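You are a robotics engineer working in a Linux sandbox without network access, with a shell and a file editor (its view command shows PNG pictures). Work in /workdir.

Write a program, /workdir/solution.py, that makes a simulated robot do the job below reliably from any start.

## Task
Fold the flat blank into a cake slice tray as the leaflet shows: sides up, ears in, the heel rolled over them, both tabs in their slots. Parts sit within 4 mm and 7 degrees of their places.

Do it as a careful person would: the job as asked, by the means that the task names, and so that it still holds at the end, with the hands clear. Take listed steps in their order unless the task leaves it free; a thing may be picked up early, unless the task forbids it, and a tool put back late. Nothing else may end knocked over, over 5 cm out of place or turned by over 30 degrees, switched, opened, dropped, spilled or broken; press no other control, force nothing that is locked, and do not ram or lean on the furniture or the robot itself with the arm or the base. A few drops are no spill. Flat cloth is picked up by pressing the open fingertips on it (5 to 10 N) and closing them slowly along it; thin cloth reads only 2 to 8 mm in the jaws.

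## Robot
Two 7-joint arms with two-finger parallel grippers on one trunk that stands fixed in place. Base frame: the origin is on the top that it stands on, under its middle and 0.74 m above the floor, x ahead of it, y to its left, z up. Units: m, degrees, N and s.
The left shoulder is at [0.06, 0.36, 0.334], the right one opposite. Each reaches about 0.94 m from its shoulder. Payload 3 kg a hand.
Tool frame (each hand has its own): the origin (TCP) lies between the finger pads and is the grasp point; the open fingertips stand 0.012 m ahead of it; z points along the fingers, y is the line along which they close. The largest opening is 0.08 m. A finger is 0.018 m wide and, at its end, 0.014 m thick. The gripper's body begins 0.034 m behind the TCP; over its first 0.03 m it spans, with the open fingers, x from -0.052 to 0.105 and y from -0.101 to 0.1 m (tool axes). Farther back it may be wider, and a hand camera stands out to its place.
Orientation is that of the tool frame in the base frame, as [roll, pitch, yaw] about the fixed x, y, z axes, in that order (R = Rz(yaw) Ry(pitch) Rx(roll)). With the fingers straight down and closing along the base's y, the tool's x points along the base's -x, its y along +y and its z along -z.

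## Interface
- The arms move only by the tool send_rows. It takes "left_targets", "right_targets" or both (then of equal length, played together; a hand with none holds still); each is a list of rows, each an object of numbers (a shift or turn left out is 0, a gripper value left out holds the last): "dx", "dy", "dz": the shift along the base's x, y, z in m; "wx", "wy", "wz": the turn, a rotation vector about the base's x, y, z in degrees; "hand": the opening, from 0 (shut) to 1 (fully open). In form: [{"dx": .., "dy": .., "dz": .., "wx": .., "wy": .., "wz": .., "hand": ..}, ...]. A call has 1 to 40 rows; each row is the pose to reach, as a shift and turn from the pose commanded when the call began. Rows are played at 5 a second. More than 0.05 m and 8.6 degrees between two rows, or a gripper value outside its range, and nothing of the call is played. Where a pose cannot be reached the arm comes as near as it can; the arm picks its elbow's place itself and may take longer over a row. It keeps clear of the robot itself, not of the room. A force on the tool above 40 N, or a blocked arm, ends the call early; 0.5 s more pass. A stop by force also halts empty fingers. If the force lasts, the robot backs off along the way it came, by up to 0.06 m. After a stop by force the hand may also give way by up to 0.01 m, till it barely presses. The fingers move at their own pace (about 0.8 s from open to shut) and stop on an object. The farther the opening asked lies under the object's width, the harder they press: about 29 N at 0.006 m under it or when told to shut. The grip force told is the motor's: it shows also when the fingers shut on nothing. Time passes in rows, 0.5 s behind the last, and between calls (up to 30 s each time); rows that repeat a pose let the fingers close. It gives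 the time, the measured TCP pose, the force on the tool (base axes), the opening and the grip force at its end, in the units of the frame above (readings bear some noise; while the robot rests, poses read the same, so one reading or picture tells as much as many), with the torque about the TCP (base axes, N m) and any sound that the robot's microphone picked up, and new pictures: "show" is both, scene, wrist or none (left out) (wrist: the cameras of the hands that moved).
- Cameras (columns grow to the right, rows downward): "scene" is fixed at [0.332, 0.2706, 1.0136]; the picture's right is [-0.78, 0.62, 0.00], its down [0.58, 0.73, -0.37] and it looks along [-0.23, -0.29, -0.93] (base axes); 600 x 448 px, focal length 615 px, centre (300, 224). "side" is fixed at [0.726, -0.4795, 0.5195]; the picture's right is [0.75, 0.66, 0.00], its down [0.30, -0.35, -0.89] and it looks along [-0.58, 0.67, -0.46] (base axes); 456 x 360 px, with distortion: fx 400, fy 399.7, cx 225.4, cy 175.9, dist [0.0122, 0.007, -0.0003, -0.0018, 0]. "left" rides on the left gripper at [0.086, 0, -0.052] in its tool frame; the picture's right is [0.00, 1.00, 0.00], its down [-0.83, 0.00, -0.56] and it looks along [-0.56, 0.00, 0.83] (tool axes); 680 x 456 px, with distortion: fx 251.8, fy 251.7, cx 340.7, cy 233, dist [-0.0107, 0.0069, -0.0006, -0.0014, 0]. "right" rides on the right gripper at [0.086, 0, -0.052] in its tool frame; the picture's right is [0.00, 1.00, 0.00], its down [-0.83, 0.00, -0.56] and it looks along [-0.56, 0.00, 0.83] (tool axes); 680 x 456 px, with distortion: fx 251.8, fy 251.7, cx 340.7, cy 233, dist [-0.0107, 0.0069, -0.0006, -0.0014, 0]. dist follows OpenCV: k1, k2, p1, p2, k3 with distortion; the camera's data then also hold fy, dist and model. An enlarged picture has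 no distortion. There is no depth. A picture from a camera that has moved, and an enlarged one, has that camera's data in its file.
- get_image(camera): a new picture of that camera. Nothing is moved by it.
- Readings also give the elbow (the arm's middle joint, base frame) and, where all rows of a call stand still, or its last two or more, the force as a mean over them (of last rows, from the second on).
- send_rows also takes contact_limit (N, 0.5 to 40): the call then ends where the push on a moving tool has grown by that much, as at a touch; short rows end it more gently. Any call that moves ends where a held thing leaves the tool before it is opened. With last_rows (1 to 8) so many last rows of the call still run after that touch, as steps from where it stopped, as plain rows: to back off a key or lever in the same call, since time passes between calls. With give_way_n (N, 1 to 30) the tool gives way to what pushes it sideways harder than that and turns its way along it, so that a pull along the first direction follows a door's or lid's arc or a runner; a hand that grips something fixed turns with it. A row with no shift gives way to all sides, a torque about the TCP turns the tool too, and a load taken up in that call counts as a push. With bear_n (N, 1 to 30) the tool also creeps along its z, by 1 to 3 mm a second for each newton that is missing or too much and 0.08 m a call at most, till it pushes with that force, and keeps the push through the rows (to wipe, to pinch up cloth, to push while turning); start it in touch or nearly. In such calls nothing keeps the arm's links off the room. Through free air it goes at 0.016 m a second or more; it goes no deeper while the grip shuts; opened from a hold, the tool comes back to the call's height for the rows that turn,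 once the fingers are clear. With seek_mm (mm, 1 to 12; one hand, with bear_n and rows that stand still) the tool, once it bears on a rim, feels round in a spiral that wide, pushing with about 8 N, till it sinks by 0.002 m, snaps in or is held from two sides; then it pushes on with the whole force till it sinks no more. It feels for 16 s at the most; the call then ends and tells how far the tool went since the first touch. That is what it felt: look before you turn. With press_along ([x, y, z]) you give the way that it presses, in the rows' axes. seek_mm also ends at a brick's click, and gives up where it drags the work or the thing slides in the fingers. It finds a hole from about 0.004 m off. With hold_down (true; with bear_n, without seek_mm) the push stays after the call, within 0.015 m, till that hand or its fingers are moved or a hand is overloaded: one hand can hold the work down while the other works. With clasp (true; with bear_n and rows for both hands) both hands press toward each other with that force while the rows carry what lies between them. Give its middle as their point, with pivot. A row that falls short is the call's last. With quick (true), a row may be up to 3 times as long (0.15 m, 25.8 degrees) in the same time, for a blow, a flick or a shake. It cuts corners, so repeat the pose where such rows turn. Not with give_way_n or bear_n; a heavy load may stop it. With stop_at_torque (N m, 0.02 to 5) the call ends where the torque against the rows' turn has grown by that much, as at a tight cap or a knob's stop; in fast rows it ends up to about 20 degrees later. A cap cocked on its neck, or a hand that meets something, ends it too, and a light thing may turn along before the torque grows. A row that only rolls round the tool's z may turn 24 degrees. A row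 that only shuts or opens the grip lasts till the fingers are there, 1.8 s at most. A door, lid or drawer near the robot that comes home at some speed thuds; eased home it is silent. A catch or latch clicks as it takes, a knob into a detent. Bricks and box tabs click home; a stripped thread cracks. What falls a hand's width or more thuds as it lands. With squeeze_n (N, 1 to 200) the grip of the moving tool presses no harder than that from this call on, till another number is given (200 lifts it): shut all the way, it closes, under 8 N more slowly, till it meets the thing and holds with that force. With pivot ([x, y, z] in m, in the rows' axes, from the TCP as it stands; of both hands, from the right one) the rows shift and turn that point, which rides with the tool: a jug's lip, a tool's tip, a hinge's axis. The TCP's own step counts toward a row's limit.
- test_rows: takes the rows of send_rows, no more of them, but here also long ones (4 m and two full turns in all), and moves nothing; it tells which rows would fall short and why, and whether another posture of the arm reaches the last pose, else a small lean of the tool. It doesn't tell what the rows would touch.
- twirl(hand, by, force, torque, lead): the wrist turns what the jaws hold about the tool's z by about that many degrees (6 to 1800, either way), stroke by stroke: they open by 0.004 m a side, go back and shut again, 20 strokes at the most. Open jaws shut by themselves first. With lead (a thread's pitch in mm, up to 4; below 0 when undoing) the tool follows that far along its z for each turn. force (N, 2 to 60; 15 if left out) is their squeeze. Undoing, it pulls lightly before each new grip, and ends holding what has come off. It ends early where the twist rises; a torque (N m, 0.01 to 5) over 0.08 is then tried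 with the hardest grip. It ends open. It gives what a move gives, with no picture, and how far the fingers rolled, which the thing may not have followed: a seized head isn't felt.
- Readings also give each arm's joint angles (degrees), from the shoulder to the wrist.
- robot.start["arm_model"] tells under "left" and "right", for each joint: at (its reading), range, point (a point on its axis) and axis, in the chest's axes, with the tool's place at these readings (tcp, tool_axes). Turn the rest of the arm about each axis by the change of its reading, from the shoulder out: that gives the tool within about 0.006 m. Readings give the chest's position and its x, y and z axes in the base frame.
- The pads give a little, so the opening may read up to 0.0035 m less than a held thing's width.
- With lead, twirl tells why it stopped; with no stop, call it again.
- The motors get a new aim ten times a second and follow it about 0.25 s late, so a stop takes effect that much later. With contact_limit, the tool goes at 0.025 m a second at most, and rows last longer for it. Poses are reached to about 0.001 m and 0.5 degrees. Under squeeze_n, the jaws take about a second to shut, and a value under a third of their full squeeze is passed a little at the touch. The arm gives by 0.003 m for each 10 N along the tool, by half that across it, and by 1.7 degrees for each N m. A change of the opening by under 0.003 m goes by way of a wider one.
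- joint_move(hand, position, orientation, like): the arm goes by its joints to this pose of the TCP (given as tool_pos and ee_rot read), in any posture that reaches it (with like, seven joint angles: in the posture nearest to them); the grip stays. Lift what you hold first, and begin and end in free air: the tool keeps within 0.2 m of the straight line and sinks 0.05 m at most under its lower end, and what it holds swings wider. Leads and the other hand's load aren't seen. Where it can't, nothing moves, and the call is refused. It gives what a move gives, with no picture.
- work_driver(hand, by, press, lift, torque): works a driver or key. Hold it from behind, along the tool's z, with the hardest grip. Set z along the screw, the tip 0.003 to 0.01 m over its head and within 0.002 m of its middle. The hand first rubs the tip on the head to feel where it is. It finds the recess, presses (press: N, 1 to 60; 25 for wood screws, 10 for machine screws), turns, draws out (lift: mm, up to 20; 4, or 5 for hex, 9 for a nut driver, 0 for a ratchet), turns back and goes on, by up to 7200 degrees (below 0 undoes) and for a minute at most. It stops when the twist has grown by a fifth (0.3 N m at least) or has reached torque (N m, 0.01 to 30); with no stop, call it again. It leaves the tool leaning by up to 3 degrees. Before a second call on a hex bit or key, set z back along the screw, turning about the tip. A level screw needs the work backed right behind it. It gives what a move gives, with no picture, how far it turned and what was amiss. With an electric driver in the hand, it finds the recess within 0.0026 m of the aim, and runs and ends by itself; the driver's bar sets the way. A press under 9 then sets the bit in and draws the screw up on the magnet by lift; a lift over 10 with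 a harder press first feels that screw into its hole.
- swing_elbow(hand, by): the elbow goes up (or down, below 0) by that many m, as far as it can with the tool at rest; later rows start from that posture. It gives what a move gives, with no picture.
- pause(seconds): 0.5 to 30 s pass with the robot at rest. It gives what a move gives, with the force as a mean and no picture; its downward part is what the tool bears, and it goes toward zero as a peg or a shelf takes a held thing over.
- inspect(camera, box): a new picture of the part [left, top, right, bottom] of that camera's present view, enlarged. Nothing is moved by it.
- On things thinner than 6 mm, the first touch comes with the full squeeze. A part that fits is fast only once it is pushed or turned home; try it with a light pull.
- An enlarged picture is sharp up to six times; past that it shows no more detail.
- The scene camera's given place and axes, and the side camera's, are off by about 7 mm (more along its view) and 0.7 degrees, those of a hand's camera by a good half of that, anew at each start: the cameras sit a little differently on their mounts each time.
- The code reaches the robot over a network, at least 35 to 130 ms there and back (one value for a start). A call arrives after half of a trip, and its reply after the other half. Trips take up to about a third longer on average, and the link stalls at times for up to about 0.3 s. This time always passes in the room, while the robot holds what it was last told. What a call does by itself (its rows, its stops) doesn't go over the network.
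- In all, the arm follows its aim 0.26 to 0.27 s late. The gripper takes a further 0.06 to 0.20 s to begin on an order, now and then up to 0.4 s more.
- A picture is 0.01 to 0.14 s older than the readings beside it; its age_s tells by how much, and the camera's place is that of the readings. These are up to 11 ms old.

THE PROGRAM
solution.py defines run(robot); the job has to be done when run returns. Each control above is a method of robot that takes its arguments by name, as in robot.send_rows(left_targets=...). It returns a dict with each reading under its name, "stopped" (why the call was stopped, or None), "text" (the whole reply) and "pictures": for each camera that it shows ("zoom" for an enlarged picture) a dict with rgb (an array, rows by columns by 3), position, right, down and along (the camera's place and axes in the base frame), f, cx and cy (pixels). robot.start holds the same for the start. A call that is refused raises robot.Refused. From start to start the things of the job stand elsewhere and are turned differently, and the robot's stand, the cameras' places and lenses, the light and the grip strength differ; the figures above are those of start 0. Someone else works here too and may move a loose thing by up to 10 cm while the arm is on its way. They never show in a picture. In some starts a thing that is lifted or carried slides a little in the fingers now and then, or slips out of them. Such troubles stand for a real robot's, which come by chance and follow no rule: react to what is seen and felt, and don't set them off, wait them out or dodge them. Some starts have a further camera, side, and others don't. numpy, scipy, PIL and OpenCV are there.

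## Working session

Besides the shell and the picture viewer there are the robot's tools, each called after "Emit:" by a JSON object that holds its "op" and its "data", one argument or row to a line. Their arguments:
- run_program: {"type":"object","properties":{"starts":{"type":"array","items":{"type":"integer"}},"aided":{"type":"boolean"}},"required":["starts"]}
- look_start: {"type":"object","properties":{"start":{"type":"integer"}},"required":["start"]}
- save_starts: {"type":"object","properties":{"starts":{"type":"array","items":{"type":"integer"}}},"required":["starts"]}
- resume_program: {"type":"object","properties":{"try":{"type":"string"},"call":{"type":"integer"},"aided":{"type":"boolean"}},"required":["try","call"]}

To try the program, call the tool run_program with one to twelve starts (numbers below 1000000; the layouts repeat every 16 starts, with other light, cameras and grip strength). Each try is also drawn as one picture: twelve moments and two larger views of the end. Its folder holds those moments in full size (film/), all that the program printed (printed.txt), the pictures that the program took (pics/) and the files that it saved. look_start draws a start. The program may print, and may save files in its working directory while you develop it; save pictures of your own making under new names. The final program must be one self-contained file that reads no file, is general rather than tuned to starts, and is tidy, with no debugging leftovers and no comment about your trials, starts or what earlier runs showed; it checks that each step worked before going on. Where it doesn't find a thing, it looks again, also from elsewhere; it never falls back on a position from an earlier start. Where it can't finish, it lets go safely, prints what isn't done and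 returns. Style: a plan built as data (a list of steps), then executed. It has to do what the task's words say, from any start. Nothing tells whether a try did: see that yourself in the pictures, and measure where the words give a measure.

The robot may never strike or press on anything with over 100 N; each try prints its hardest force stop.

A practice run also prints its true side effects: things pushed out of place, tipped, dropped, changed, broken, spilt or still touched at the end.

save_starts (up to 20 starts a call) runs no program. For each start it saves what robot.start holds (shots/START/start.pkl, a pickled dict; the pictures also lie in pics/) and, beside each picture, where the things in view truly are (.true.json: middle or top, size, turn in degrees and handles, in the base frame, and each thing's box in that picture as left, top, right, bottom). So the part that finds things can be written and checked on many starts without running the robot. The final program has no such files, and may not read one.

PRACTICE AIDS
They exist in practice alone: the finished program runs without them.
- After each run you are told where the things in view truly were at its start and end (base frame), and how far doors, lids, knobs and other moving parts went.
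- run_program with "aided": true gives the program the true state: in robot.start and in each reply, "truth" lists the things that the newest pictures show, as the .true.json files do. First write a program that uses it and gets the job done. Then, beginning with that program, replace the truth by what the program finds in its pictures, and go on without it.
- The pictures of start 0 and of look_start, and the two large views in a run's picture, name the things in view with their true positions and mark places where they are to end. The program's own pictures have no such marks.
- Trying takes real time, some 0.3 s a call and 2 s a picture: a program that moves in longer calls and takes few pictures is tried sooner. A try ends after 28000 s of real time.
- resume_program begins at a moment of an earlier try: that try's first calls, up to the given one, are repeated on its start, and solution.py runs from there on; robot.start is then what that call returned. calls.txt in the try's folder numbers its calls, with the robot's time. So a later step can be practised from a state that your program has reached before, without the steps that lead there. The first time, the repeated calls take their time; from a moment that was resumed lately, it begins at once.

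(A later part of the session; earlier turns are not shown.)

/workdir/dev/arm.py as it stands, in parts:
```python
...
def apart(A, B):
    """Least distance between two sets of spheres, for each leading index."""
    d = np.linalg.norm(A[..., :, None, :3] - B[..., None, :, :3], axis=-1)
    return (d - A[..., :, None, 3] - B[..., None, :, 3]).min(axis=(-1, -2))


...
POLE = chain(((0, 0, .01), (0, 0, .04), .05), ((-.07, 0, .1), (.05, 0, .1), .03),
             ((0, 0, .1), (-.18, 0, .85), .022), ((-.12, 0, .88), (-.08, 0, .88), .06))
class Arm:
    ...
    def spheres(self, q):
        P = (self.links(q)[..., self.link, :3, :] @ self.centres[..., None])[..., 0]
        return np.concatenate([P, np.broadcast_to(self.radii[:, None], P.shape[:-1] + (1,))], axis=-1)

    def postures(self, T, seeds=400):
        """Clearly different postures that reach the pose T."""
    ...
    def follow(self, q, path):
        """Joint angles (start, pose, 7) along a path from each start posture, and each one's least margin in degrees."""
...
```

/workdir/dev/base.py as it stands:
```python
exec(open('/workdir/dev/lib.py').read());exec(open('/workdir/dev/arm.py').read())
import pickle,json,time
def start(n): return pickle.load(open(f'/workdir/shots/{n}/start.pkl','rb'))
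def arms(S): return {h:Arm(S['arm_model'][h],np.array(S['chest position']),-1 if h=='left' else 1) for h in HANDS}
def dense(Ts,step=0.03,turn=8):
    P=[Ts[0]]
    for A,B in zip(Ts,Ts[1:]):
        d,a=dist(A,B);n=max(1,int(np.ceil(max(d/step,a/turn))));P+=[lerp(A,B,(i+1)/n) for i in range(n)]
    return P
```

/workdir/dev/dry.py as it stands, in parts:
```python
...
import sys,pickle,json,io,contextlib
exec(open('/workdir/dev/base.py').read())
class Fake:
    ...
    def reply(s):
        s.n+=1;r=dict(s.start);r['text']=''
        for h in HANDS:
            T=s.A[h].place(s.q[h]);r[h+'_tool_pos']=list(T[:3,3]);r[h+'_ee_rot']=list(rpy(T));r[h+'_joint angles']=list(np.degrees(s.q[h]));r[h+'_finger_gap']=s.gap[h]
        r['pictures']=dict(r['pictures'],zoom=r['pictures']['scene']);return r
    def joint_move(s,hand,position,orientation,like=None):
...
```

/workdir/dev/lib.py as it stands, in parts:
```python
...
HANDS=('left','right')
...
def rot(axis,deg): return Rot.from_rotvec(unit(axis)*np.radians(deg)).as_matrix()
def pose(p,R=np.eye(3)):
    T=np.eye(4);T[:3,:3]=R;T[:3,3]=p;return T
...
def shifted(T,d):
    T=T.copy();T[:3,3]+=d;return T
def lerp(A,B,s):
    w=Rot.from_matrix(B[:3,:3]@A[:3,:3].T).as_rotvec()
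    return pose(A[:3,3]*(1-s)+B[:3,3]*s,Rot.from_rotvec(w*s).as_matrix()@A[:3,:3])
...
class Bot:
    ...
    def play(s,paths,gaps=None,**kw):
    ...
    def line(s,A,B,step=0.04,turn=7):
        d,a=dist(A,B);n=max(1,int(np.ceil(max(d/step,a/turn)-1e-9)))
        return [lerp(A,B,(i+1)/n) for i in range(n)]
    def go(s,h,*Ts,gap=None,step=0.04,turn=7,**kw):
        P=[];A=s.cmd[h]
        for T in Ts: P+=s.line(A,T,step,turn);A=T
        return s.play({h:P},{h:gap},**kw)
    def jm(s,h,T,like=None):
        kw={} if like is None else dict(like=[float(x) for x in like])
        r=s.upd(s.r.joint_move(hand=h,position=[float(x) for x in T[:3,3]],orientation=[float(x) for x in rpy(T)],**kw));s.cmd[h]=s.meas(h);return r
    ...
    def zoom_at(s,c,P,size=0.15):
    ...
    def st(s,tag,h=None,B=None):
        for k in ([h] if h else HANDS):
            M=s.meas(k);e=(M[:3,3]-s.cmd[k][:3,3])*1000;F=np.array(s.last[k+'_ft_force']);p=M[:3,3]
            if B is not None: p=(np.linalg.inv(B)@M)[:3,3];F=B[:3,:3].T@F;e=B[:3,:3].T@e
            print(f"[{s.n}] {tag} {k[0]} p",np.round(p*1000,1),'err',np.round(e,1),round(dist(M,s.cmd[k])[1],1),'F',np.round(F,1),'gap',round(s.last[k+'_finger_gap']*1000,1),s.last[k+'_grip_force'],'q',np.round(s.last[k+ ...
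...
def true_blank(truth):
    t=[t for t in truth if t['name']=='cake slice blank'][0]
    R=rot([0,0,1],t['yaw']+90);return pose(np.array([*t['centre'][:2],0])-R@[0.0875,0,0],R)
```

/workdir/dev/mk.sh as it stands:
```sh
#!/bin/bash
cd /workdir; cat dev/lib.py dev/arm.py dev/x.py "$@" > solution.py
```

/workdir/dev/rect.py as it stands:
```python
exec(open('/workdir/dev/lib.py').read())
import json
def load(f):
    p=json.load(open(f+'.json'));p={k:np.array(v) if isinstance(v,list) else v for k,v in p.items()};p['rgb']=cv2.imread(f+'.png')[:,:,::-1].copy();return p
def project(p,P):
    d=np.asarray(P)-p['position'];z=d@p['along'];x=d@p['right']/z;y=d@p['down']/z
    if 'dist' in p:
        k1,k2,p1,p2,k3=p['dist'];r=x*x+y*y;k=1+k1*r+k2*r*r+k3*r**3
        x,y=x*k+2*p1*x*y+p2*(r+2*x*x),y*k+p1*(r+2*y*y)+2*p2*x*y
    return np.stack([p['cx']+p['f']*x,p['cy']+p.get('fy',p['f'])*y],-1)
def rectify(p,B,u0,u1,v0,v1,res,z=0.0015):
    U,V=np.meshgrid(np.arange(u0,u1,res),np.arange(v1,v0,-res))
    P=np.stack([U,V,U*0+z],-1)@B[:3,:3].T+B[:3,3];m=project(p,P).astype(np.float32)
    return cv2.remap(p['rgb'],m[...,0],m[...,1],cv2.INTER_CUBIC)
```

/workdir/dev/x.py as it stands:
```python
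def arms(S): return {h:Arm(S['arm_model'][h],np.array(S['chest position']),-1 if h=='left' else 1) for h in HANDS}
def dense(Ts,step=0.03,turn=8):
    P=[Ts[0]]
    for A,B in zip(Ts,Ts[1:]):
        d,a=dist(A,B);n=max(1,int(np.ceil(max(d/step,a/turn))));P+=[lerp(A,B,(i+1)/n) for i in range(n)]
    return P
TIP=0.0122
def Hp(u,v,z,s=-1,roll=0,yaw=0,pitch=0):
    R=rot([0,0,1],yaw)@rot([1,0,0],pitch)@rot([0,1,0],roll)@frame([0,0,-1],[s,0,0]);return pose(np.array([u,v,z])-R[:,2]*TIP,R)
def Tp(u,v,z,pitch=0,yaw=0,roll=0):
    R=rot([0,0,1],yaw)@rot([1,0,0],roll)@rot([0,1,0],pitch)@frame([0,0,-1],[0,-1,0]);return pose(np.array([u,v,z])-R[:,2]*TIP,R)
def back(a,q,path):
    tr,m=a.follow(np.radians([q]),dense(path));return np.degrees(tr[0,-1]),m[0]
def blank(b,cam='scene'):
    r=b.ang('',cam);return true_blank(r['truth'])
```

Emit:
{"op": "run_program", "data": {
  "starts": [12],
  "aided": true
}}

```text
start 12: the program ran to its end; ended at 19 s after 10 calls; force stops 1, the hardest at 40 N; side effects: none; picture: runs/012_start12/film.png
truly, at the start (base frame, m): cake slice blank middle [0.219, 0.007, 0.001], turned -61.0 degrees; leaflet middle [0.525, -0.005, 0.133], turned -90.0 degrees
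truly, at the end (base frame, m): cake slice blank middle [0.219, 0.008, 0.001], turned -60.0 degrees; cake slice blank left side middle [0.2, 0.063, 0.001], turned to 0.0 degrees (shut 90.0, open 0.0); cake slice blank right side middle [0.257, -0.037, 0.001], turned to 0.1 degrees (shut 90.0, open 0.0); cake slice blank left ear middle [0.089, 0.038, 0.001], turned to 0.0 degrees (shut 107.0, open 0.0); cake slice blank heel wall middle [0.117, -0.051, 0.001], turned to 0.0 degrees (shut 90.0, open 0.0); cake slice blank right ear middle [0.179, -0.12, 0.001], turned to 0.0 degrees (shut 107.0, open 0.0); cake slice blank wall top middle [0.089, -0.067, 0.001], turned to -0.0 degrees (shut 90.0, open 0.0); leaflet middle [0.525, -0.005, 0.133], turned -90.0 degrees; cake slice blank inner wall middle [0.063, -0.081, 0.001], turned to -0.0 degrees (shut 90.0, open 0.0)
truly, parts that move: cake slice blank left side turns from 90 (shut) to 0 (open) degrees: -0 at the start, -0 to -0 on the way, 0 at the end; cake slice blank right side turns from 90 (shut) to 0 (open) degrees: -0 at the start, -0 to 0.1 on the way, 0.1 at the end; cake slice blank heel wall turns from 90 (shut) to 0 (open) degrees: -0 at the start, -0 to -0 on the way, 0 at the end; cake slice blank left ear turns from 107 (shut) to 0 (open) degrees: -0 at the start, -0 to -0 on the way, 0 at the end; cake slice blank right ear turns from 107 (shut) to 0 (open) degrees: -0 at the start, -0 to -0 on the way, 0 at the end; cake slice blank wall top turns from 90 (shut) to 0 (open) degrees: -0 at the start, -0 to -0 on the way, -0 at the end; cake slice blank inner wall turns from 90 (shut) to 0 (open) degrees: -0 at the start, -0 to -0 on the way, -0 at the end
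[ 63. -54. -60. 165. -52.  62. -61.] 6.208263989633403
[2] T l p [406.4 346.4 263.4] err [0. 0. 0.] 0.0 F [0.1 0.1 0.2] gap 80.1 0.1 q [ 48 -42 -44 159 -39  60 -53]
[2] T r p [ 528.5 -294.1  400.5] err [ 0.5 -1.1 -0.4] 0.0 F [ 0.3 -0.2 -0.2] gap 80.1 0.1 q [  4 -15   4 125   1  70   7]
[-58.  30. 124. 156. -35.  47. -24.] 14.770366014054636
[3] H r p [194.7  -6.1 212.4] err [0. 0. 0.] 0.0 F [ 0.3 -0.9 -0.4] gap 80.1 0.0 q [-57  31 122 156 -36  48 -23]
   ! 4 None ['hardest press of base, trunk or arm so far: 146 N']
   ! 5 None ['hardest press of base, trunk or arm so far: 146 N']
[5] press r p [196.2  -6.7  14.3] err [ 1.3 -0.4  3.1] 0.2 F [ 0.2 -2.4 14.8] gap 80.1 0.1 q [ 27  26  28 150 -64  13  -3]
   ! 6 stopped in row 2 (right hand): the force on the tool passed its limit at 40 N (the readings are from after the stop); the commanded pose is now the measured one ['hardest press of base, trunk or arm so far: 146 N']
[6] drag r p [196.2  -6.8  14.4] err [0. 0. 0.] 0.0 F [-0.3 -0.3  0.7] gap 80.1 0.0 q [ 27  26  29 150 -64  14  -3]
   ! 7 None ['hardest press of base, trunk or arm so far: 146 N']
   ! 8 None ['hardest press of base, trunk or arm so far: 146 N']
[8] T l p [343.1 242.2  31.2] err [-0.4  0.2 -1. ] 0.1 F [ 0.2 -0.2  0.7] gap 80.1 0.1 q [ 24  13   2 169  14  -2 -98]
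[9]  HW=0.0 IW=-0.0 LE=0.0 LS=0.0 RE=0.0 RS=0.1 WT=-0.0 base [0.219, 0.008, 0.001] yaw -60.0 tilt 0
[[ 0.866  -0.5     0.      0.1432]
 [ 0.5     0.866   0.     -0.0357]
 [ 0.      0.      1.      0.    ]
 [ 0.      0.      0.      1.    ]]
```

```bash
cd /workdir; cat runs/012_start12/calls.txt | cut -c1-300; ls runs/012_start12 runs/012_start12/film
```

```text
1 1.2 s send_rows
2 5.2 s joint_move
3 9.4 s joint_move
4 11.7 s send_rows
5 13.1 s send_rows
6 13.9 s send_rows
7 16.1 s send_rows
8 18.9 s send_rows
9 19.0 s get_image
10 19.1 s inspect
runs/012_start12:
calls.txt
film
film.png
pics
printed.txt
solution.py

runs/012_start12/film:
00_0s.png
01_0s.png
02_5s.png
03_5s.png
04_5s.png
05_12s.png
06_12s.png
07_19s.png
08_19s.png
09_19s.png
10_19s.png
11_19s.png
```

View /workdir/runs/012_start12/film.png

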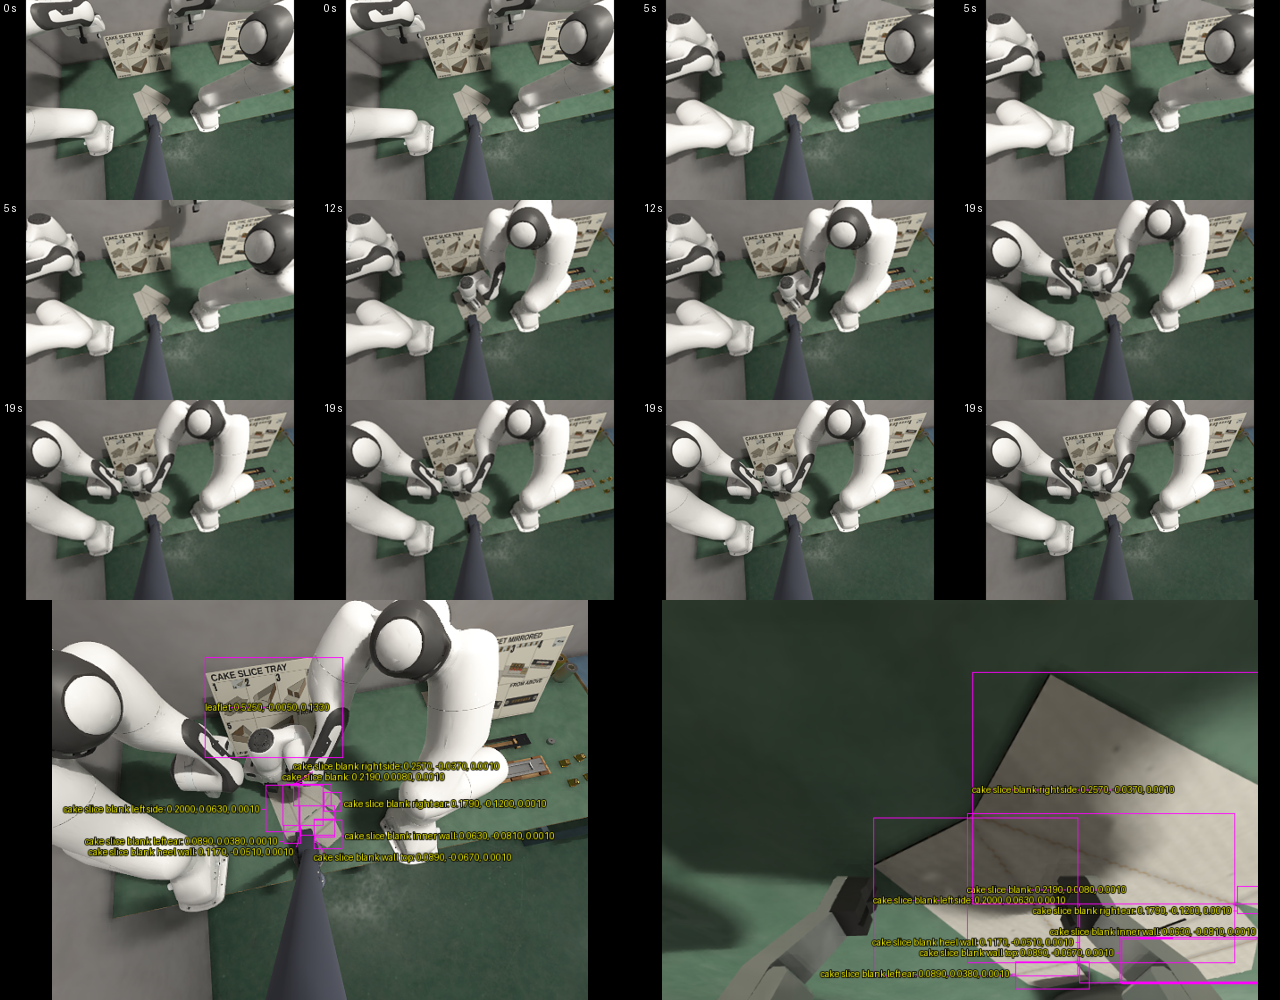

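```bash
cd /workdir; python3 - <<'E'
exec(open('/workdir/dev/base.py').read())
exec(open('/workdir/dev/rect.py').read())
A=arms(start(12));s=A['left'].spheres(np.radians([48,-42,-44,159,-39,60,-53]));print('ymax',(s[:,1]+s[:,3]).max(),'xmin',(s[:,0]-s[:,3]).min())
ims=[]
for n in range(16):
    S=start(n);A=arms(S)
    e=[(round((s[:,0]-s[:,3]).min(),2),round((s[:,0]+s[:,3]).max(),2),round((abs(s[:,1])+s[:,3]).max(),2)) for s in [A[h].spheres(A[h].at) for h in HANDS]]
    print(n,np.round(S['left_tool_pos'],2),np.round(S['right_tool_pos'],2),np.array(e).ravel(),np.round(S['pictures']['scene']['position'],2),np.round(S['pictures']['side']['position'],2))
    row=[]
    for c in('scene','side'):
        p=load(f'/workdir/shots/{n}/pics/000_{c}')
        U,V=np.meshgrid(np.arange(.9,-.9,-.0075),np.arange(.8,-.5,-.0075));P=np.stack([V,U,U*0],-1)
        m=project({k:v for k,v in p.items() if k!='dist'},P).astype(np.float32);m[(P-p['position'])@p['along']<.05]=-1
        im=cv2.remap(p['rgb'],m[...,0],m[...,1],cv2.INTER_LINEAR)[:,:,::-1].copy()
        for y in(.6,-.6):cv2.line(im,(int((.9-y)/.0075),0),(int((.9-y)/.0075),999),(0,255,255),1)
        for x in(.45,-.2):cv2.line(im,(0,int((.8-x)/.0075)),(999,int((.8-x)/.0075)),(0,255,255),1)
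        cv2.putText(im,f'{n}{c[:2]}',(3,14),0,.5,(0,0,255),1);row.append(im)
    ims.append(np.hstack(row))
cv2.imwrite('view/b.png',np.vstack([np.hstack(ims[i:i+4]) for i in range(0,16,4)]))
E
```

```text
ymax 0.6296336404099722 xmin -0.09823450636733846
0 [0.49 0.35 0.31] [ 0.53 -0.05  0.33] [-0.07  0.55  0.48 -0.03  0.59  0.48] [0.33 0.27 1.01] [ 0.73 -0.48  0.52]
1 [0.55 0.09 0.24] [ 0.55 -0.34  0.32] [-0.05  0.61  0.46 -0.03  0.61  0.48] [0.08 0.08 1.  ] [-0.35  0.45  0.44]
2 [ 0.48 -0.08  0.3 ] [ 0.44 -0.51  0.34] [-0.04  0.54  0.47 -0.08  0.5   0.62] [ 0.28 -0.11  1.03] [-0.42  0.39  0.41]
3 [0.54 0.15 0.33] [ 0.44 -0.34  0.31] [-0.02  0.6   0.48 -0.1   0.5   0.48] [ 0.14 -0.24  1.01] [-0.31 -1.51  0.7 ]
4 [0.49 0.01 0.27] [ 0.49 -0.45  0.26] [-0.04  0.55  0.47 -0.04  0.56  0.56] [-0.03 -0.12  1.  ] [-0.66 -1.36  0.82]
5 [0.55 0.12 0.26] [ 0.48 -0.27  0.3 ] [-0.04  0.61  0.47 -0.07  0.54  0.48] [-0.06  0.38  0.81] [ 0.3  -0.89  0.32]
6 [0.5  0.19 0.23] [ 0.47 -0.13  0.24] [-0.02  0.56  0.48 -0.03  0.53  0.48] [-0.15  0.13  1.25] [ 0.37 -0.76  0.32]
7 [0.59 0.34 0.31] [ 0.59 -0.14  0.27] [-0.    0.65  0.48 -0.02  0.65  0.48] [0.44 0.08 1.05] [ 0.08 -0.79  0.41]
8 [0.53 0.26 0.29] [ 0.56 -0.15  0.32] [-0.03  0.59  0.48 -0.02  0.62  0.48] [0.32 0.07 1.  ] [0.57 0.77 0.4 ]
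9 [ 0.56 -0.07  0.3 ] [ 0.41 -0.39  0.23] [-0.04  0.62  0.47 -0.1   0.47  0.49] [-0.09 -0.01  0.89] [ 0.22 -0.9   0.35]
10 [0.52 0.43 0.29] [ 0.54 -0.    0.24] [-0.04  0.58  0.54 -0.03  0.6   0.48] [0.41 0.18 1.03] [0.43 0.96 0.5 ]
11 [0.59 0.29 0.24] [ 0.45 -0.17  0.34] [-0.    0.65  0.48 -0.06  0.51  0.55] [-0.09  0.    0.88] [ 0.39 -0.76  0.48]
12 [0.53 0.25 0.32] [ 0.53 -0.29  0.3 ] [-0.04  0.59  0.48 -0.04  0.59  0.48] [-0.11 -0.01  0.88] [-0.33 -0.58  0.53]
13 [ 0.48 -0.03  0.24] [ 0.45 -0.42  0.34] [-0.04  0.55  0.47 -0.1   0.51  0.53] [ 0.09 -0.1   0.97] [-0.31  0.39  0.4 ]
14 [ 0.48 -0.04  0.31] [ 0.35 -0.45  0.28] [-0.04  0.54  0.47 -0.18  0.41  0.56] [-0.07 -0.13  0.95] [-0.42  0.34  0.43]
15 [0.48 0.32 0.34] [ 0.53 -0.1   0.31] [-0.08  0.54  0.48 -0.03  0.59  0.48] [0.57 0.18 1.3 ] [1.08 0.79 0.58]
```

View /workdir/view/b.png

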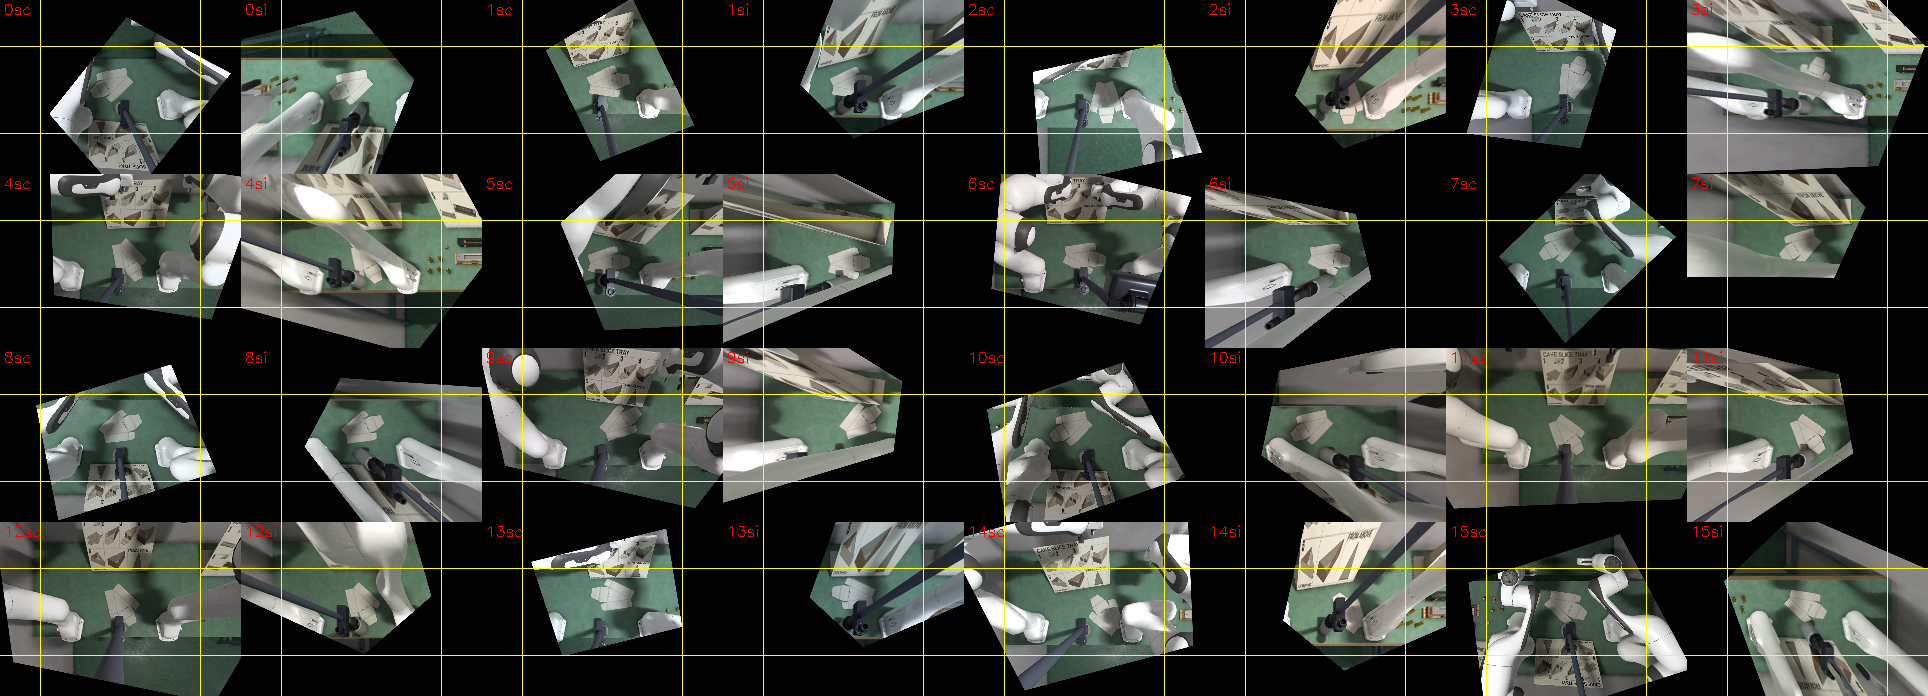

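```bash
cd /workdir; cat >> dev/x.py <<'E'
def room(a,q):
    s=a.spheres(q);r=s[...,3]
    c=np.minimum(0.56-(abs(s[...,1])+r).max(-1),(s[...,0]-r).min(-1)+0.18)
    return np.minimum(np.minimum(c,apart(s,POLE)),apart(s[...,a.link>=5,:],a.stand))
def choose(a,path,q0):
    path=dense(path);q=a.postures(path[0],800);tr,m=a.follow(q,path);best=[]
    for t,mm in zip(tr,m):
        if mm<4: continue
        c=room(a,t).min();c2=room(a,np.linspace(q0,t[0],20)).min()
        best.append((min(mm,12,c*600,c2*600)-abs(t[0]-q0).sum()*.5,mm,c,c2,t))
    b=max(best,key=lambda b:b[0]);print('posture',np.round(b[:4],3),np.degrees(b[4][[0,-1]]).round().tolist());return np.degrees(b[4][0])
def heel_keys(s=-1): return [Hp(*k,s) for k in((.02,0,0),(.02,0,.08),(-.08,.08,.04),(-.02,.02,.04),(-.08,-.08,.04),(-.02,-.02,.04),(-.15,0,.03),(-.15,0,0),(-.1,0,.08),(-.03,0,.09),(0,0,.065),(.003,0,.016))]
E
cat > dev/e6.py <<'E'
def run(robot):
    b=Bot(robot);A=arms(robot.start);H,T='right','left'
    B0=true_blank(robot.start['truth']);B=pose([.28,.035,0],rot([0,0,1],70))
    b.play({h:b.line(b.cmd[h],shifted(b.cmd[h],[-.1,0,.06])) for h in HANDS})
    Q=lambda h:np.radians(b.last[h+'_joint angles'])
    P=[B@Tp(.28,0,.2),B@Tp(.21,0,.05),B@Tp(.21,0,0),B@Tp(.19,0,.055),B@Tp(.19,0,.055,0,25),B@Tp(.15,0,.016,15)]
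    b.jm(T,P[0],choose(A[T],P,Q(T)));b.st('T',T)
    P=[B0@Hp(.06,0,.2),B0@Hp(.06,0,0),B@Hp(.06,0,0)]+[B@k for k in heel_keys()]
    b.jm(H,P[0],choose(A[H],P,Q(H)));b.st('H',H)
    b.go(H,B0@Hp(.06,0,.01));b.go(H,B0@Hp(.06,0,.001),step=.003);b.st('press',H)
    S=b.cmd[H];E=B@Hp(.06,0,.001)
    for s in(.05,.2,.5,1):
        b.go(H,lerp(S,E,s),step=.008,turn=2.5);b.st('drag',H)
    b.go(H,B@Hp(.06,0,.02),B@Hp(.02,0,.02))
    b.go(T,B@Tp(.215,0,.02));b.st('T',T)
    B=blank(b,'left');print(B)
    b.zoom_at('left',B@[.1,0,0,1],.3)
E
dev/mk.sh dev/e6.py; python3 dev/dry.py 12 v | grep -v '!'
```

```text
posture [5.147 8.203 0.049 0.04 ] [[-42.0, -50.0, 60.0, 164.0, 50.0, 60.0, -136.0], [-82.0, -27.0, 125.0, 157.0, 93.0, 35.0, -153.0]]
[2] T l p [375.8 298.1 212.2] err [0. 0. 0.] 0.0 F [-0.2  0.1  0.1] gap 80.0 0.1 q [ -42  -50   60  164   50   60 -136]
posture [ 9.204 12.384  0.026  0.026] [[-41.0, 52.0, 108.0, 153.0, -57.0, 64.0, -9.0], [-8.0, 49.0, 59.0, 137.0, -76.0, 42.0, -49.0]]
[3] H r p [194.9  -6.3 212.2] err [0. 0. 0.] 0.0 F [ 1.3 -0.4 -0.2] gap 80.0 0.0 q [-41  52 108 153 -57  64  -9]
[5] press r p [194.9  -6.4  13.2] err [-0. -0. -0.] 0.0 F [ 1.3 -0.4 -0.2] gap 80.0 0.0 q [ -8  49  60 148 -88  41   8]
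[6] drag r p [200.2  -1.5  13.2] err [-0. -0.  0.] 0.0 F [ 1.3 -0.4 -0.2] gap 80.0 0.0 q [ -8  50  60 147 -87  41   5]
[7] drag r p [216.   13.2  13.2] err [-0. -0.  0.] 0.0 F [ 1.3 -0.4 -0.2] gap 80.0 0.0 q [ -7  51  59 144 -85  42  -4]
[8] drag r p [247.7  42.5  13.2] err [-0.  -0.1 -0. ] 0.0 F [ 1.3 -0.4 -0.2] gap 80.0 0.0 q [ -6  54  59 137 -82  44 -22]
[9] drag r p [300.5  91.3  13.2] err [-0.  -0.1 -0. ] 0.0 F [ 1.3 -0.4 -0.2] gap 80.0 0.0 q [ -3  59  59 126 -78  49 -50]
[11] T l p [353.5 237.   32.2] err [-0.  0.  0.] 0.0 F [-0.2  0.1  0.1] gap 80.0 0.1 q [ -81  -30  124  159   84   25 -146]
[12]  base [0.219, 0.007, 0.001] yaw -61.0 tilt 0
[[ 0.8746 -0.4848  0.      0.1425]
 [ 0.4848  0.8746  0.     -0.0354]
 [ 0.      0.      1.      0.    ]
 [ 0.      0.      0.      1.    ]]
end {'left': array([ -81.,  -30.,  124.,  159.,   84.,   25., -146.]), 'right': array([ -9.,  55.,  62., 134., -78.,  48., -49.])}
```

Emit:
{"op": "run_program", "data": {
  "starts": [12],
  "aided": true
}}

```text
start 12: the program ran to its end; ended at 26 s after 13 calls; force stops 0; side effects: none; picture: runs/013_start12/film.png
truly, at the start (base frame, m): cake slice blank middle [0.219, 0.007, 0.001], turned -61.0 degrees; leaflet middle [0.525, -0.005, 0.133], turned -90.0 degrees
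truly, at the end (base frame, m): cake slice blank middle [0.26, 0.054, 0.001], turned -50.0 degrees; cake slice blank right side middle [0.304, 0.016, 0.001], turned to 0.0 degrees (shut 90.0, open 0.0); cake slice blank left side middle [0.231, 0.105, 0.001], turned to -0.0 degrees (shut 90.0, open 0.0); cake slice blank heel wall middle [0.169, -0.021, 0.001], turned to 0.0 degrees (shut 90.0, open 0.0); cake slice blank right ear middle [0.242, -0.078, 0.001], turned to 0.1 degrees (shut 107.0, open 0.0); cake slice blank left ear middle [0.126, 0.061, 0.001], turned to 0.3 degrees (shut 107.0, open 0.0); cake slice blank wall top middle [0.144, -0.042, 0.001], turned to 0.0 degrees (shut 90.0, open 0.0); cake slice blank inner wall middle [0.121, -0.061, 0.001], turned to 0.0 degrees (shut 90.0, open 0.0); leaflet middle [0.525, -0.005, 0.133], turned -90.0 degrees
truly, parts that move: cake slice blank left side turns from 90 (shut) to 0 (open) degrees: -0 at the start, -0 to 0.1 on the way, -0 at the end; cake slice blank right side turns from 90 (shut) to 0 (open) degrees: -0 at the start, -0 to 0.1 on the way, 0 at the end; cake slice blank left ear turns from 107 (shut) to 0 (open) degrees: -0 at the start, -0 to 0.3 on the way, 0.3 at the end; cake slice blank heel wall turns from 90 (shut) to 0 (open) degrees: -0 at the start, -0 to 0.1 on the way, 0 at the end; cake slice blank right ear turns from 107 (shut) to 0 (open) degrees: -0 at the start, -0 to 0.1 on the way, 0.1 at the end; cake slice blank wall top turns from 90 (shut) to 0 (open) degrees: -0 at the start, -0 to -0 on the way, 0 at the end; cake slice blank inner wall turns from 90 (shut) to 0 (open) degrees: -0 at the start, -0 to -0 on the way, 0 at the end
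posture [5.139 8.203 0.049 0.04 ] [[-42.0, -50.0, 60.0, 164.0, 50.0, 60.0, -136.0], [-82.0, -27.0, 125.0, 157.0, 93.0, 35.0, -153.0]]
[2] T l p [375.5 298.2 212.5] err [0. 0. 0.] 0.0 F [0.1 0.1 0.2] gap 80.1 0.1 q [ -38  -47   56  164   47   56 -133]
posture [ 9.206 12.384  0.026  0.026] [[-41.0, 52.0, 108.0, 153.0, -57.0, 64.0, -9.0], [-8.0, 49.0, 59.0, 137.0, -76.0, 42.0, -49.0]]
[3] H r p [195.1  -5.8 212. ] err [0. 0. 0.] 0.0 F [-0.2 -0.6  0.6] gap 80.1 0.0 q [-41  52 108 153 -56  63  -9]
[5] press r p [196.   -7.1  14.3] err [ 1.1 -0.8  1.1] 0.1 F [ 1.1 -0.6  5. ] gap 80.1 0.0 q [-10  50  61 148 -89  42   8]
[6] drag r p [200.5  -2.   14.3] err [ 0.3 -0.6  1.1] 0.2 F [-0.9 -0.2  3. ] gap 80.0 0.1 q [-10  51  61 147 -88  42   5]
[7] drag r p [216.2  12.7  14.4] err [ 0.1 -0.5  1.2] 0.2 F [-0.2 -1.3  4.7] gap 80.1 0.0 q [ -9  52  60 144 -86  43  -4]
[8] drag r p [247.6  42.5  14.3] err [-0.1 -0.   1.1] 0.3 F [ 0.2 -0.7  3.1] gap 80.1 0.0 q [ -7  55  60 137 -83  46 -22]
[9] drag r p [299.6  91.2  14.4] err [-0.9 -0.2  1.2] 0.2 F [-0.3  0.1  3.6] gap 79.8 0.1 q [ -3  60  60 126 -78  50 -50]
[11] T l p [353.9 236.9  31.2] err [ 0.4 -0.1 -1. ] 0.3 F [-0.3  0.  -0.3] gap 80.1 0.0 q [-20  17  27 161 -66   9 -39]
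[12]  HW=0.0 IW=0.0 LE=0.3 LS=-0.0 RE=0.1 RS=0.0 WT=0.0 base [0.26, 0.054, 0.001] yaw -50.0 tilt 0
[[ 0.766  -0.6428  0.      0.193 ]
 [ 0.6428  0.766   0.     -0.0022]
 [ 0.      0.      1.      0.    ]
 [ 0.      0.      0.      1.    ]]
```

```bash
cd /workdir; cat > dev/e6.py <<'E'
def run(robot):
    b=Bot(robot);A=arms(robot.start);H,T='right','left'
    B0=true_blank(robot.start['truth']);B=pose([.28,.035,0],rot([0,0,1],70))
    b.play({h:b.line(b.cmd[h],shifted(b.cmd[h],[-.1,0,.06])) for h in HANDS})
    Q=lambda h:np.radians(b.last[h+'_joint angles'])
    b.jm(T,B@Tp(.28,0,.2),[-30,30,50,160,-55,40,-40]);b.st('T',T)
    P=[B0@Hp(.06,0,.2),B0@Hp(.06,0,0),B@Hp(.06,0,0)]+[B@k for k in heel_keys()]
    b.jm(H,P[0],choose(A[H],P,Q(H)));b.st('H',H)
    b.go(H,B0@Hp(.06,0,.01));b.go(H,B0@Hp(.06,0,.0005),step=.003);b.st('press',H)
    S=b.cmd[H];E=B@Hp(.06,0,.0005)
    b.go(H,E,step=.008,turn=2.5,bear_n=8);b.st('drag',H);blank(b)
    b.go(H,B@Hp(.06,0,.02),B@Hp(.02,0,.02))
    b.go(T,B@Tp(.215,0,.02));b.st('T',T)
    B=blank(b,'left');print(B)
    b.zoom_at('left',B@[.1,0,0,1],.3)
E
dev/mk.sh dev/e6.py; python3 dev/dry.py 12 v | grep  ' T'
```

```text
[2] T l p [375.8 298.1 212.2] err [0. 0. 0.] 0.0 F [-0.2  0.1  0.1] gap 80.0 0.1 q [-117   49  121  164  -49   58  -63]
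[9] T l p [353.5 237.   32.2] err [ 0.  0. -0.] 0.0 F [-0.2  0.1  0.1] gap 80.0 0.1 q [-35  21  40 160 -75  14 -33]
```

Emit:
{"op": "run_program", "data": {
  "starts": [12],
  "aided": true
}}

```text
start 12: the program ran to its end; ended at 21 s after 11 calls; force stops 1, the hardest at 40 N; side effects: none; picture: runs/014_start12/film.png
truly, at the start (base frame, m): cake slice blank middle [0.219, 0.007, 0.001], turned -61.0 degrees; leaflet middle [0.525, -0.005, 0.133], turned -90.0 degrees
truly, at the end (base frame, m): cake slice blank middle [0.248, 0.042, 0.001], turned -54.0 degrees; cake slice blank right side middle [0.29, 0.002, 0.001], turned to 0.1 degrees (shut 90.0, open 0.0); cake slice blank left side middle [0.223, 0.095, 0.001], turned to -0.0 degrees (shut 90.0, open 0.0); cake slice blank right ear middle [0.222, -0.088, 0.001], turned to 0.0 degrees (shut 107.0, open 0.0); cake slice blank heel wall middle [0.153, -0.027, 0.001], turned to 0.1 degrees (shut 90.0, open 0.0); cake slice blank left ear middle [0.116, 0.058, 0.001], turned to 0.5 degrees (shut 107.0, open 0.0); cake slice blank wall top middle [0.127, -0.046, 0.001], turned to 0.0 degrees (shut 90.0, open 0.0); cake slice blank inner wall middle [0.102, -0.063, 0.001], turned to -0.0 degrees (shut 90.0, open 0.0); leaflet middle [0.525, -0.005, 0.133], turned -90.0 degrees
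truly, parts that move: cake slice blank left side turns from 90 (shut) to 0 (open) degrees: -0 at the start, -0 to -0 on the way, -0 at the end; cake slice blank right side turns from 90 (shut) to 0 (open) degrees: -0 at the start, -0 to 0.1 on the way, 0.1 at the end; cake slice blank left ear turns from 107 (shut) to 0 (open) degrees: -0 at the start, -0 to 0.5 on the way, 0.5 at the end; cake slice blank heel wall turns from 90 (shut) to 0 (open) degrees: -0 at the start, -0 to 0.1 on the way, 0.1 at the end; cake slice blank right ear turns from 107 (shut) to 0 (open) degrees: -0 at the start, -0 to -0 on the way, 0 at the end; cake slice blank wall top turns from 90 (shut) to 0 (open) degrees: -0 at the start, -0 to -0 on the way, 0 at the end; cake slice blank inner wall turns from 90 (shut) to 0 (open) degrees: -0 at the start, -0 to -0 on the way, -0 at the end
[2] T l p [375.8 298.2 212.4] err [0. 0. 0.] 0.0 F [0.1 0.1 0.2] gap 80.1 0.1 q [ 14 -30  -3 168  -2  42 -97]
posture [ 9.206 12.384  0.026  0.026] [[-41.0, 52.0, 108.0, 153.0, -57.0, 64.0, -9.0], [-8.0, 49.0, 59.0, 137.0, -76.0, 42.0, -49.0]]
[3] H r p [194.6  -6.2 212.4] err [0. 0. 0.] 0.0 F [ 0.3 -0.9 -0.4] gap 80.1 0.0 q [-41  51 108 153 -56  63  -9]
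[5] press r p [195.9  -6.3  14.4] err [1.  0.  1.7] 0.4 F [ 0.5 -1.6  6.5] gap 80.0 0.1 q [-10  51  61 148 -89  42   7]
   ! 6 stopped in row 15 (right hand): the force on the tool passed its limit at 40 N (the readings are from after the stop); the commanded pose is now the measured one []
[6] drag r p [271.8  64.   14.4] err [0. 0. 0.] 0.0 F [ 0.4 -0.5  1.2] gap 80.1 0.1 q [ -5  56  60 132 -80  47 -35]
[7]  HW=0.1 IW=-0.0 LE=0.5 LS=0.0 RE=0.0 RS=0.1 WT=0.0 base [0.248, 0.042, 0.001] yaw -54.0 tilt 0
[9] T l p [353.2 236.5  32.7] err [-0.3 -0.5  0.5] 0.2 F [-0.1  0.2 -1.2] gap 80.1 0.1 q [ 22  13   0 168  -2   0 -86]
[10]  HW=0.1 IW=-0.0 LE=0.5 LS=-0.0 RE=0.0 RS=0.1 WT=0.0 base [0.248, 0.042, 0.001] yaw -54.0 tilt 0
[[ 0.809  -0.5878  0.      0.1772]
 [ 0.5878  0.809   0.     -0.0094]
 [ 0.      0.      1.      0.    ]
 [ 0.      0.      0.      1.    ]]
```

```bash
cd /workdir; grep -l -i drag runs/*/solution.py runs/*/printed.txt; for r in 006_start10 007_start12; do echo == $r; sed -n '/^def run/,$p' runs/$r/solution.py | head -40; cut -c1-170 runs/$r/printed.txt | head -30; done
```

```text
runs/012_start12/solution.py
runs/013_start12/solution.py
runs/014_start12/solution.py
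runs/012_start12/printed.txt
runs/013_start12/printed.txt
runs/014_start12/printed.txt
== 006_start10
def run(robot):
    b=Bot(robot);B=true_blank(robot.start['truth'])
    S=B@pose([0.0875,0.0288,0],rot([0,0,1],-17.3))
    RA=S[:3,:3]@frame([0,0,-1],[-1,0,0]);RB=S[:3,:3]@frame([0,0,-1],[1,0,0])
    print(RA,RB)
    def A(z): return pose((S@[-0.055,-0.03,z,1])[:3],rot(S[:3,0],20)@rot([0,0,1],-30)@RA)
    def P(y,z): return pose((S@[0.04,y+0.009,z+0.012,1])[:3],RB)
    b.go('left',A(0.15),gap=0.0);b.go('left',A(0.025));b.st('A','left',S)
    b.go('left',A(0.012),step=0.003);b.st('A','left',S)
    b.go('right',P(0.07,0.25),P(0.064,0.01),gap=0.0);b.st('B','right',S)
    b.go('right',P(0.064,-0.002),step=0.002);b.st('B','right',S)
    z=b.meas('right')[2,3]-0.012;print('table',z)
    z+=0.0001
    b.go('right',P(0.064,z));b.st('B','right',S)
    b.go('right',P(0.0565,z),step=0.002);b.st('push',None,S)
    for i in range(2):
        b.upd(robot.pause(seconds=1));b.st('wait',None,S)
    b.ang('','right')
    b.zoom_at('side',S[:3,3],0.3)
    r=0.0555
    for a in (3,6,10,15,20,30):
        b.go('right',P(r*np.cos(np.radians(a)),z+r*np.sin(np.radians(a))),step=0.002);b.st(f'a{a}','right',S);b.ang('','right')
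    b.zoom_at('side',S[:3,3],0.3)
    b.go('right',P(0.07,z+0.03));b.ang('','right')
[[-0.9792 -0.2028  0.    ]
 [-0.2028  0.9792  0.    ]
 [ 0.      0.     -1.    ]] [[ 0.9792  0.2028  0.    ]
 [ 0.2028 -0.9792  0.    ]
 [ 0.      0.     -1.    ]]
   ! 1 stopped in row 10 (left hand): the arm was blocked; the commanded pose is now the measured one ['left hand out of reach, approached as far as the arm can: row 9 (r
   ! 2 None ['left hand out of reach, approached as far as the arm can: row 1 (row 1: joint 2, 4 at its end (1 is at the shoulder); short by 0.031 m and 1.0 degrees)', 's
[2] A l p [-132.4   86.9  190.8] err [-77.4 116.9 165.8] 8.9 F [-1.  -0.4  0.9] gap 0.0 30.3 q [-23 -99  82 174  83  85 -28]
   ! 3 None ['stops so far: 1']
[3] A l p [-130.2   87.6  179.2] err [-75.2 117.6 167.2] 8.9 F [-0.4 -0.  -0.6] gap 0.0 30.8 q [-22 -98  85 174  86  85 -28]
   ! 4 None ["right hand out of reach, approached as far as the arm can: row 17 (row 17: the arm would meet the robot's body; short by 0.005 m and 4.0 degrees)", 'stops s
[4] B r p [ 74.9 140.5 255.3] err [ 34.9  67.5 233.3] 58.1 F [-0.4 -0.6 -0.4] gap 0.0 30.0 q [130  58 -95 123  60  77 119]
   ! 5 None ['stops so far: 1']
[5] B r p [ 75.1 140.3 243.3] err [ 35.1  67.3 233.3] 58.2 F [0.  0.  0.3] gap 0.0 30.0 q [129  59 -94 123  61  76 118]
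table 0.23129999999999998
   ! 6 None ["right hand out of reach, approached as far as the arm can: row 2 (row 2: the arm would meet the robot's body; short by 0.034 m and 0.0 degrees)", 'stops so 
[6] B r p [ 74.  140.2 285.8] err [34.  67.2 42.4] 58.3 F [-0.3 -0.3 -0.2] gap 0.0 30.8 q [130  60 -99 121  60  82 119]
   ! 7 None ['stops so far: 1']
[7] push l p [-130.3   87.6  179.2] err [-75.3 117.6 167.2] 8.9 F [-0.6 -0.3  0. ] gap 0.0 30.6 q [-22 -98  85 174  86  85 -28]
[7] push r p [ 74.3 132.7 286.6] err [34.3 67.2 43.2] 58.2 F [-0.2 -0.3  0.1] gap 0.0 30.1 q [ 131   60 -100  122   60   82  119]
[8] wait l p [-130.3   87.6  179.2] err [-75.3 117.6 167.2] 8.9 F [-0.5  0.6  0.2] gap 0.0 30.3 q [-22 -98  85 174  86  85 -28]
[8] wait r p [ 74.3 132.8 286.5] err [34.3 67.3 43.1] 58.2 F [-0.1 -0.4 -0.2] gap 0.0 30.1 q [ 131   60 -100  122   59   82  119]
[9] wait l p [-130.3   87.6  179.2] err [-75.3 117.6 167.2] 8.9 F [ 0.7 -0.5  0. ] gap 0.0 29.9 q [-22 -98  85 174  86  85 -28]
[9] wait r p [ 74.3 132.8 286.5] err [34.3 67.3 43.1] 58.2 F [-0.2  0.1 -0.2] gap 0.0 30.1 q [ 131   60 -100  122   59   82  119]
[10]  HW=-0.0 IW=-0.0 LE=-0.0 LS=-0.0 RE=-0.0 RS=-0.0 WT=-0.0 base [0.233, 0.068, 0.001] yaw -151.0 tilt 0
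   ! 12 None ['stops so far: 1']
[12] a3 r p [ 74.1 132.5 289.7] err [34.1 68.1 43.4] 58.2 F [-0.5  0.3 -0.3] gap 0.0 30.1 q [ 131   61 -101  122   60   83  119]
[13]  HW=-0.0 IW=-0.0 LE=-0.0 LS=-0.0 RE=-0.0 RS=-0.0 WT=-0.0 base [0.233, 0.068, 0.001] yaw -151.0 tilt 0
   ! 14 None ['stops so far: 1']
[14] a6 r p [ 74.3 132.6 292. ] err [34.3 68.4 42.8] 58.2 F [-1.  -0.4 -0.6] gap 0.0 30.5 q [ 131   61 -101  122   60   83  119]
== 007_start12
def run(robot):
    b=Bot(robot);B=true_blank(robot.start['truth'])
    S=B@pose([0.0875,-0.0288,0],rot([0,0,1],17.3+180))   # x toward heel, y outward
    RA=S[:3,:3]@frame([0,0,-1],[-1,0,0]);RB=S[:3,:3]@frame([0,0,-1],[1,0,0])
    
    def A(z): return pose((S@[0.03,-0.04,z,1])[:3],rot(S[:3,0],15)@RA)
    def P(y,z): return pose((S@[0.0,y+0.009,z+0.012,1])[:3],RB)
    b.go('left',A(0.33),gap=0.0);b.go('left',A(0.025));b.st('A','left',S)
    b.go('left',A(0.011),step=0.003);b.st('A','left',S)
    b.go('right',P(0.10,0.32),P(0.064,0.01),gap=0.0);b.st('B','right',S)
    b.go('right',P(0.064,-0.002),step=0.002);b.st('B','right',S)
    z=b.meas('right')[2,3]-0.012;print('table',z)
    z+=0.0001
    b.go('right',P(0.064,z));b.st('B','right',S)
    b.go('right',P(0.0565,z),step=0.002);b.st('push',None,S)
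    for i in range(2):
        b.upd(robot.pause(seconds=1));b.st('wait','right',S)
    b.ang('','right')
    b.zoom_at('side',S[:3,3],0.3)
    r=0.0555
    for a in (3,6,10,15,20,30):
        b.go('right',P(r*np.cos(np.radians(a)),z+r*np.sin(np.radians(a))),step=0.002);b.st(f'a{a}','right',S);b.ang('','right')
    b.zoom_at('side',S[:3,3],0.3)
    b.go('right',P(0.07,z+0.03));b.ang('','right')
   ! 1 None ['head pan, tilt: [-11.5, 70.8]']
   ! 2 None ['head pan, tilt: [-11.5, 70.8]']
[2] A l p [ 31.2 -40.4  23. ] err [ 1.2 -0.4 -2. ] 0.1 F [ 0.4 -0.1 -0.1] gap 0.1 31.8 q [-77 -26 152 160 -13 -16  47]
   ! 3 None ['head pan, tilt: [-11.5, 70.8]']
[3] A l p [ 31.2 -40.1  15.9] err [ 1.2 -0.1  4.9] 0.2 F [-0.4 -2.9 15. ] gap 0.1 31.7 q [-79 -28 153 159 -13 -17  48]
   ! 4 None ['head pan, tilt: [-11.5, 70.8]']
[4] B r p [-2.2 73.8 22.6] err [-2.2  0.8  0.6] 0.1 F [-0.2  0.1  0.1] gap 0.0 33.7 q [ 48  18   2 158 -11   4 -76]
   ! 5 None ['head pan, tilt: [-11.5, 70.8]']
[5] B r p [-0.1 73.7 12.2] err [-0.1  0.7  2.2] 0.0 F [ 4.6 -2.1  8.2] gap 0.0 34.0 q [ 48  21   1 158 -12   2 -75]
table 0.00020000000000000052
   ! 6 None ['head pan, tilt: [-11.5, 70.8]']
[6] B r p [-1.  72.8 12.4] err [-1.  -0.2  0.1] 0.1 F [-0.1 -0.3  0.2] gap 0.0 34.3 q [ 49  21   1 158 -12   2 -75]
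   ! 7 None ['head pan, tilt: [-11.5, 70.8]']
[7] push l p [ 31.  -40.7  15.9] err [ 1.  -0.7  4.9] 0.3 F [ 0.5 -5.3 14.3] gap 0.1 31.8 q [-79 -27 153 159 -13 -17  48]
[7] push r p [-0.5 68.4 12.5] err [-0.5  2.9  0.2] 0.5 F [-1.6 12.7  1.1] gap 0.0 34.6 q [ 50  21   0 158 -12   2 -74]
[8] wait r p [-0.5 68.3 12.5] err [-0.5  2.8  0.2] 0.5 F [-1.2 11.6  3.9] gap 0.0 33.7 q [ 50  21   0 158 -12   2 -74]
[9] wait r p [-0.5 68.2 12.5] err [-0.5  2.7  0.2] 0.5 F [-1.9 10.8  3.1] gap 0.0 33.8 q [ 50  21   0 158 -12   2 -74]
[10]  HW=0.0 IW=-0.0 LE=0.0 LS=0.0 RE=0.0 RS=0.0 WT=-0.0 base [0.219, 0.008, 0.001] yaw -60.0 tilt 0
   ! 12 None ['head pan, tilt: [-11.5, 70.8]']
[12] a3 r p [-0.7 67.7 14.8] err [-0.7  3.3 -0.4] 0.5 F [-0.5 10.3  0. ] gap 0.0 33.8 q [ 50  20   0 158 -12   2 -74]
[13]  HW=0.0 IW=-0.0 LE=0.0 LS=0.0 RE=0.0 RS=2.4 WT=-0.0 base [0.218, 0.008, 0.001] yaw -60.0 tilt 0
   ! 14 None ['head pan, tilt: [-11.5, 70.8]']
[14] a6 r p [-0.4 67.2 18.3] err [-0.4  3.   0.2] 0.5 F [-2.6  8.3 -0.3] gap 0.0 34.0 q [ 50  19   0 158 -12   3 -74]
[15]  HW=0.0 IW=-0.0 LE=0.0 LS=0.0 RE=0.0 RS=5.6 WT=-0.0 base [0.218, 0.008, 0.001] yaw -60.0 tilt 0
   ! 16 None ['head pan, tilt: [-11.5, 70.8]']
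[16] a10 r p [-0.7 66.3 22.2] err [-0.7  2.7  0.3] 0.6 F [-1.9 12.   1.1] gap 0.0 34.2 q [ 50  18   1 158 -12   3 -74]
[17]  HW=0.0 IW=-0.0 LE=0.0 LS=0.0 RE=0.0 RS=9.4 WT=-0.0 base [0.218, 0.009, 0.001] yaw -60.0 tilt 0
   ! 18 None ['head pan, tilt: [-11.5, 70.8]']
[18] a15 r p [-0.7 65.3 26.2] err [-0.7  2.7 -0.5] 0.6 F [-1.6 11.7  0.5] gap 0.0 34.0 q [ 50  18   1 158 -11   4 -74]
[19]  HW=0.0 IW=-0.0 LE=0.0 LS=0.0 RE=0.0 RS=13.8 WT=-0.0 base [0.218, 0.009, 0.001] yaw -60.0 tilt 0
```

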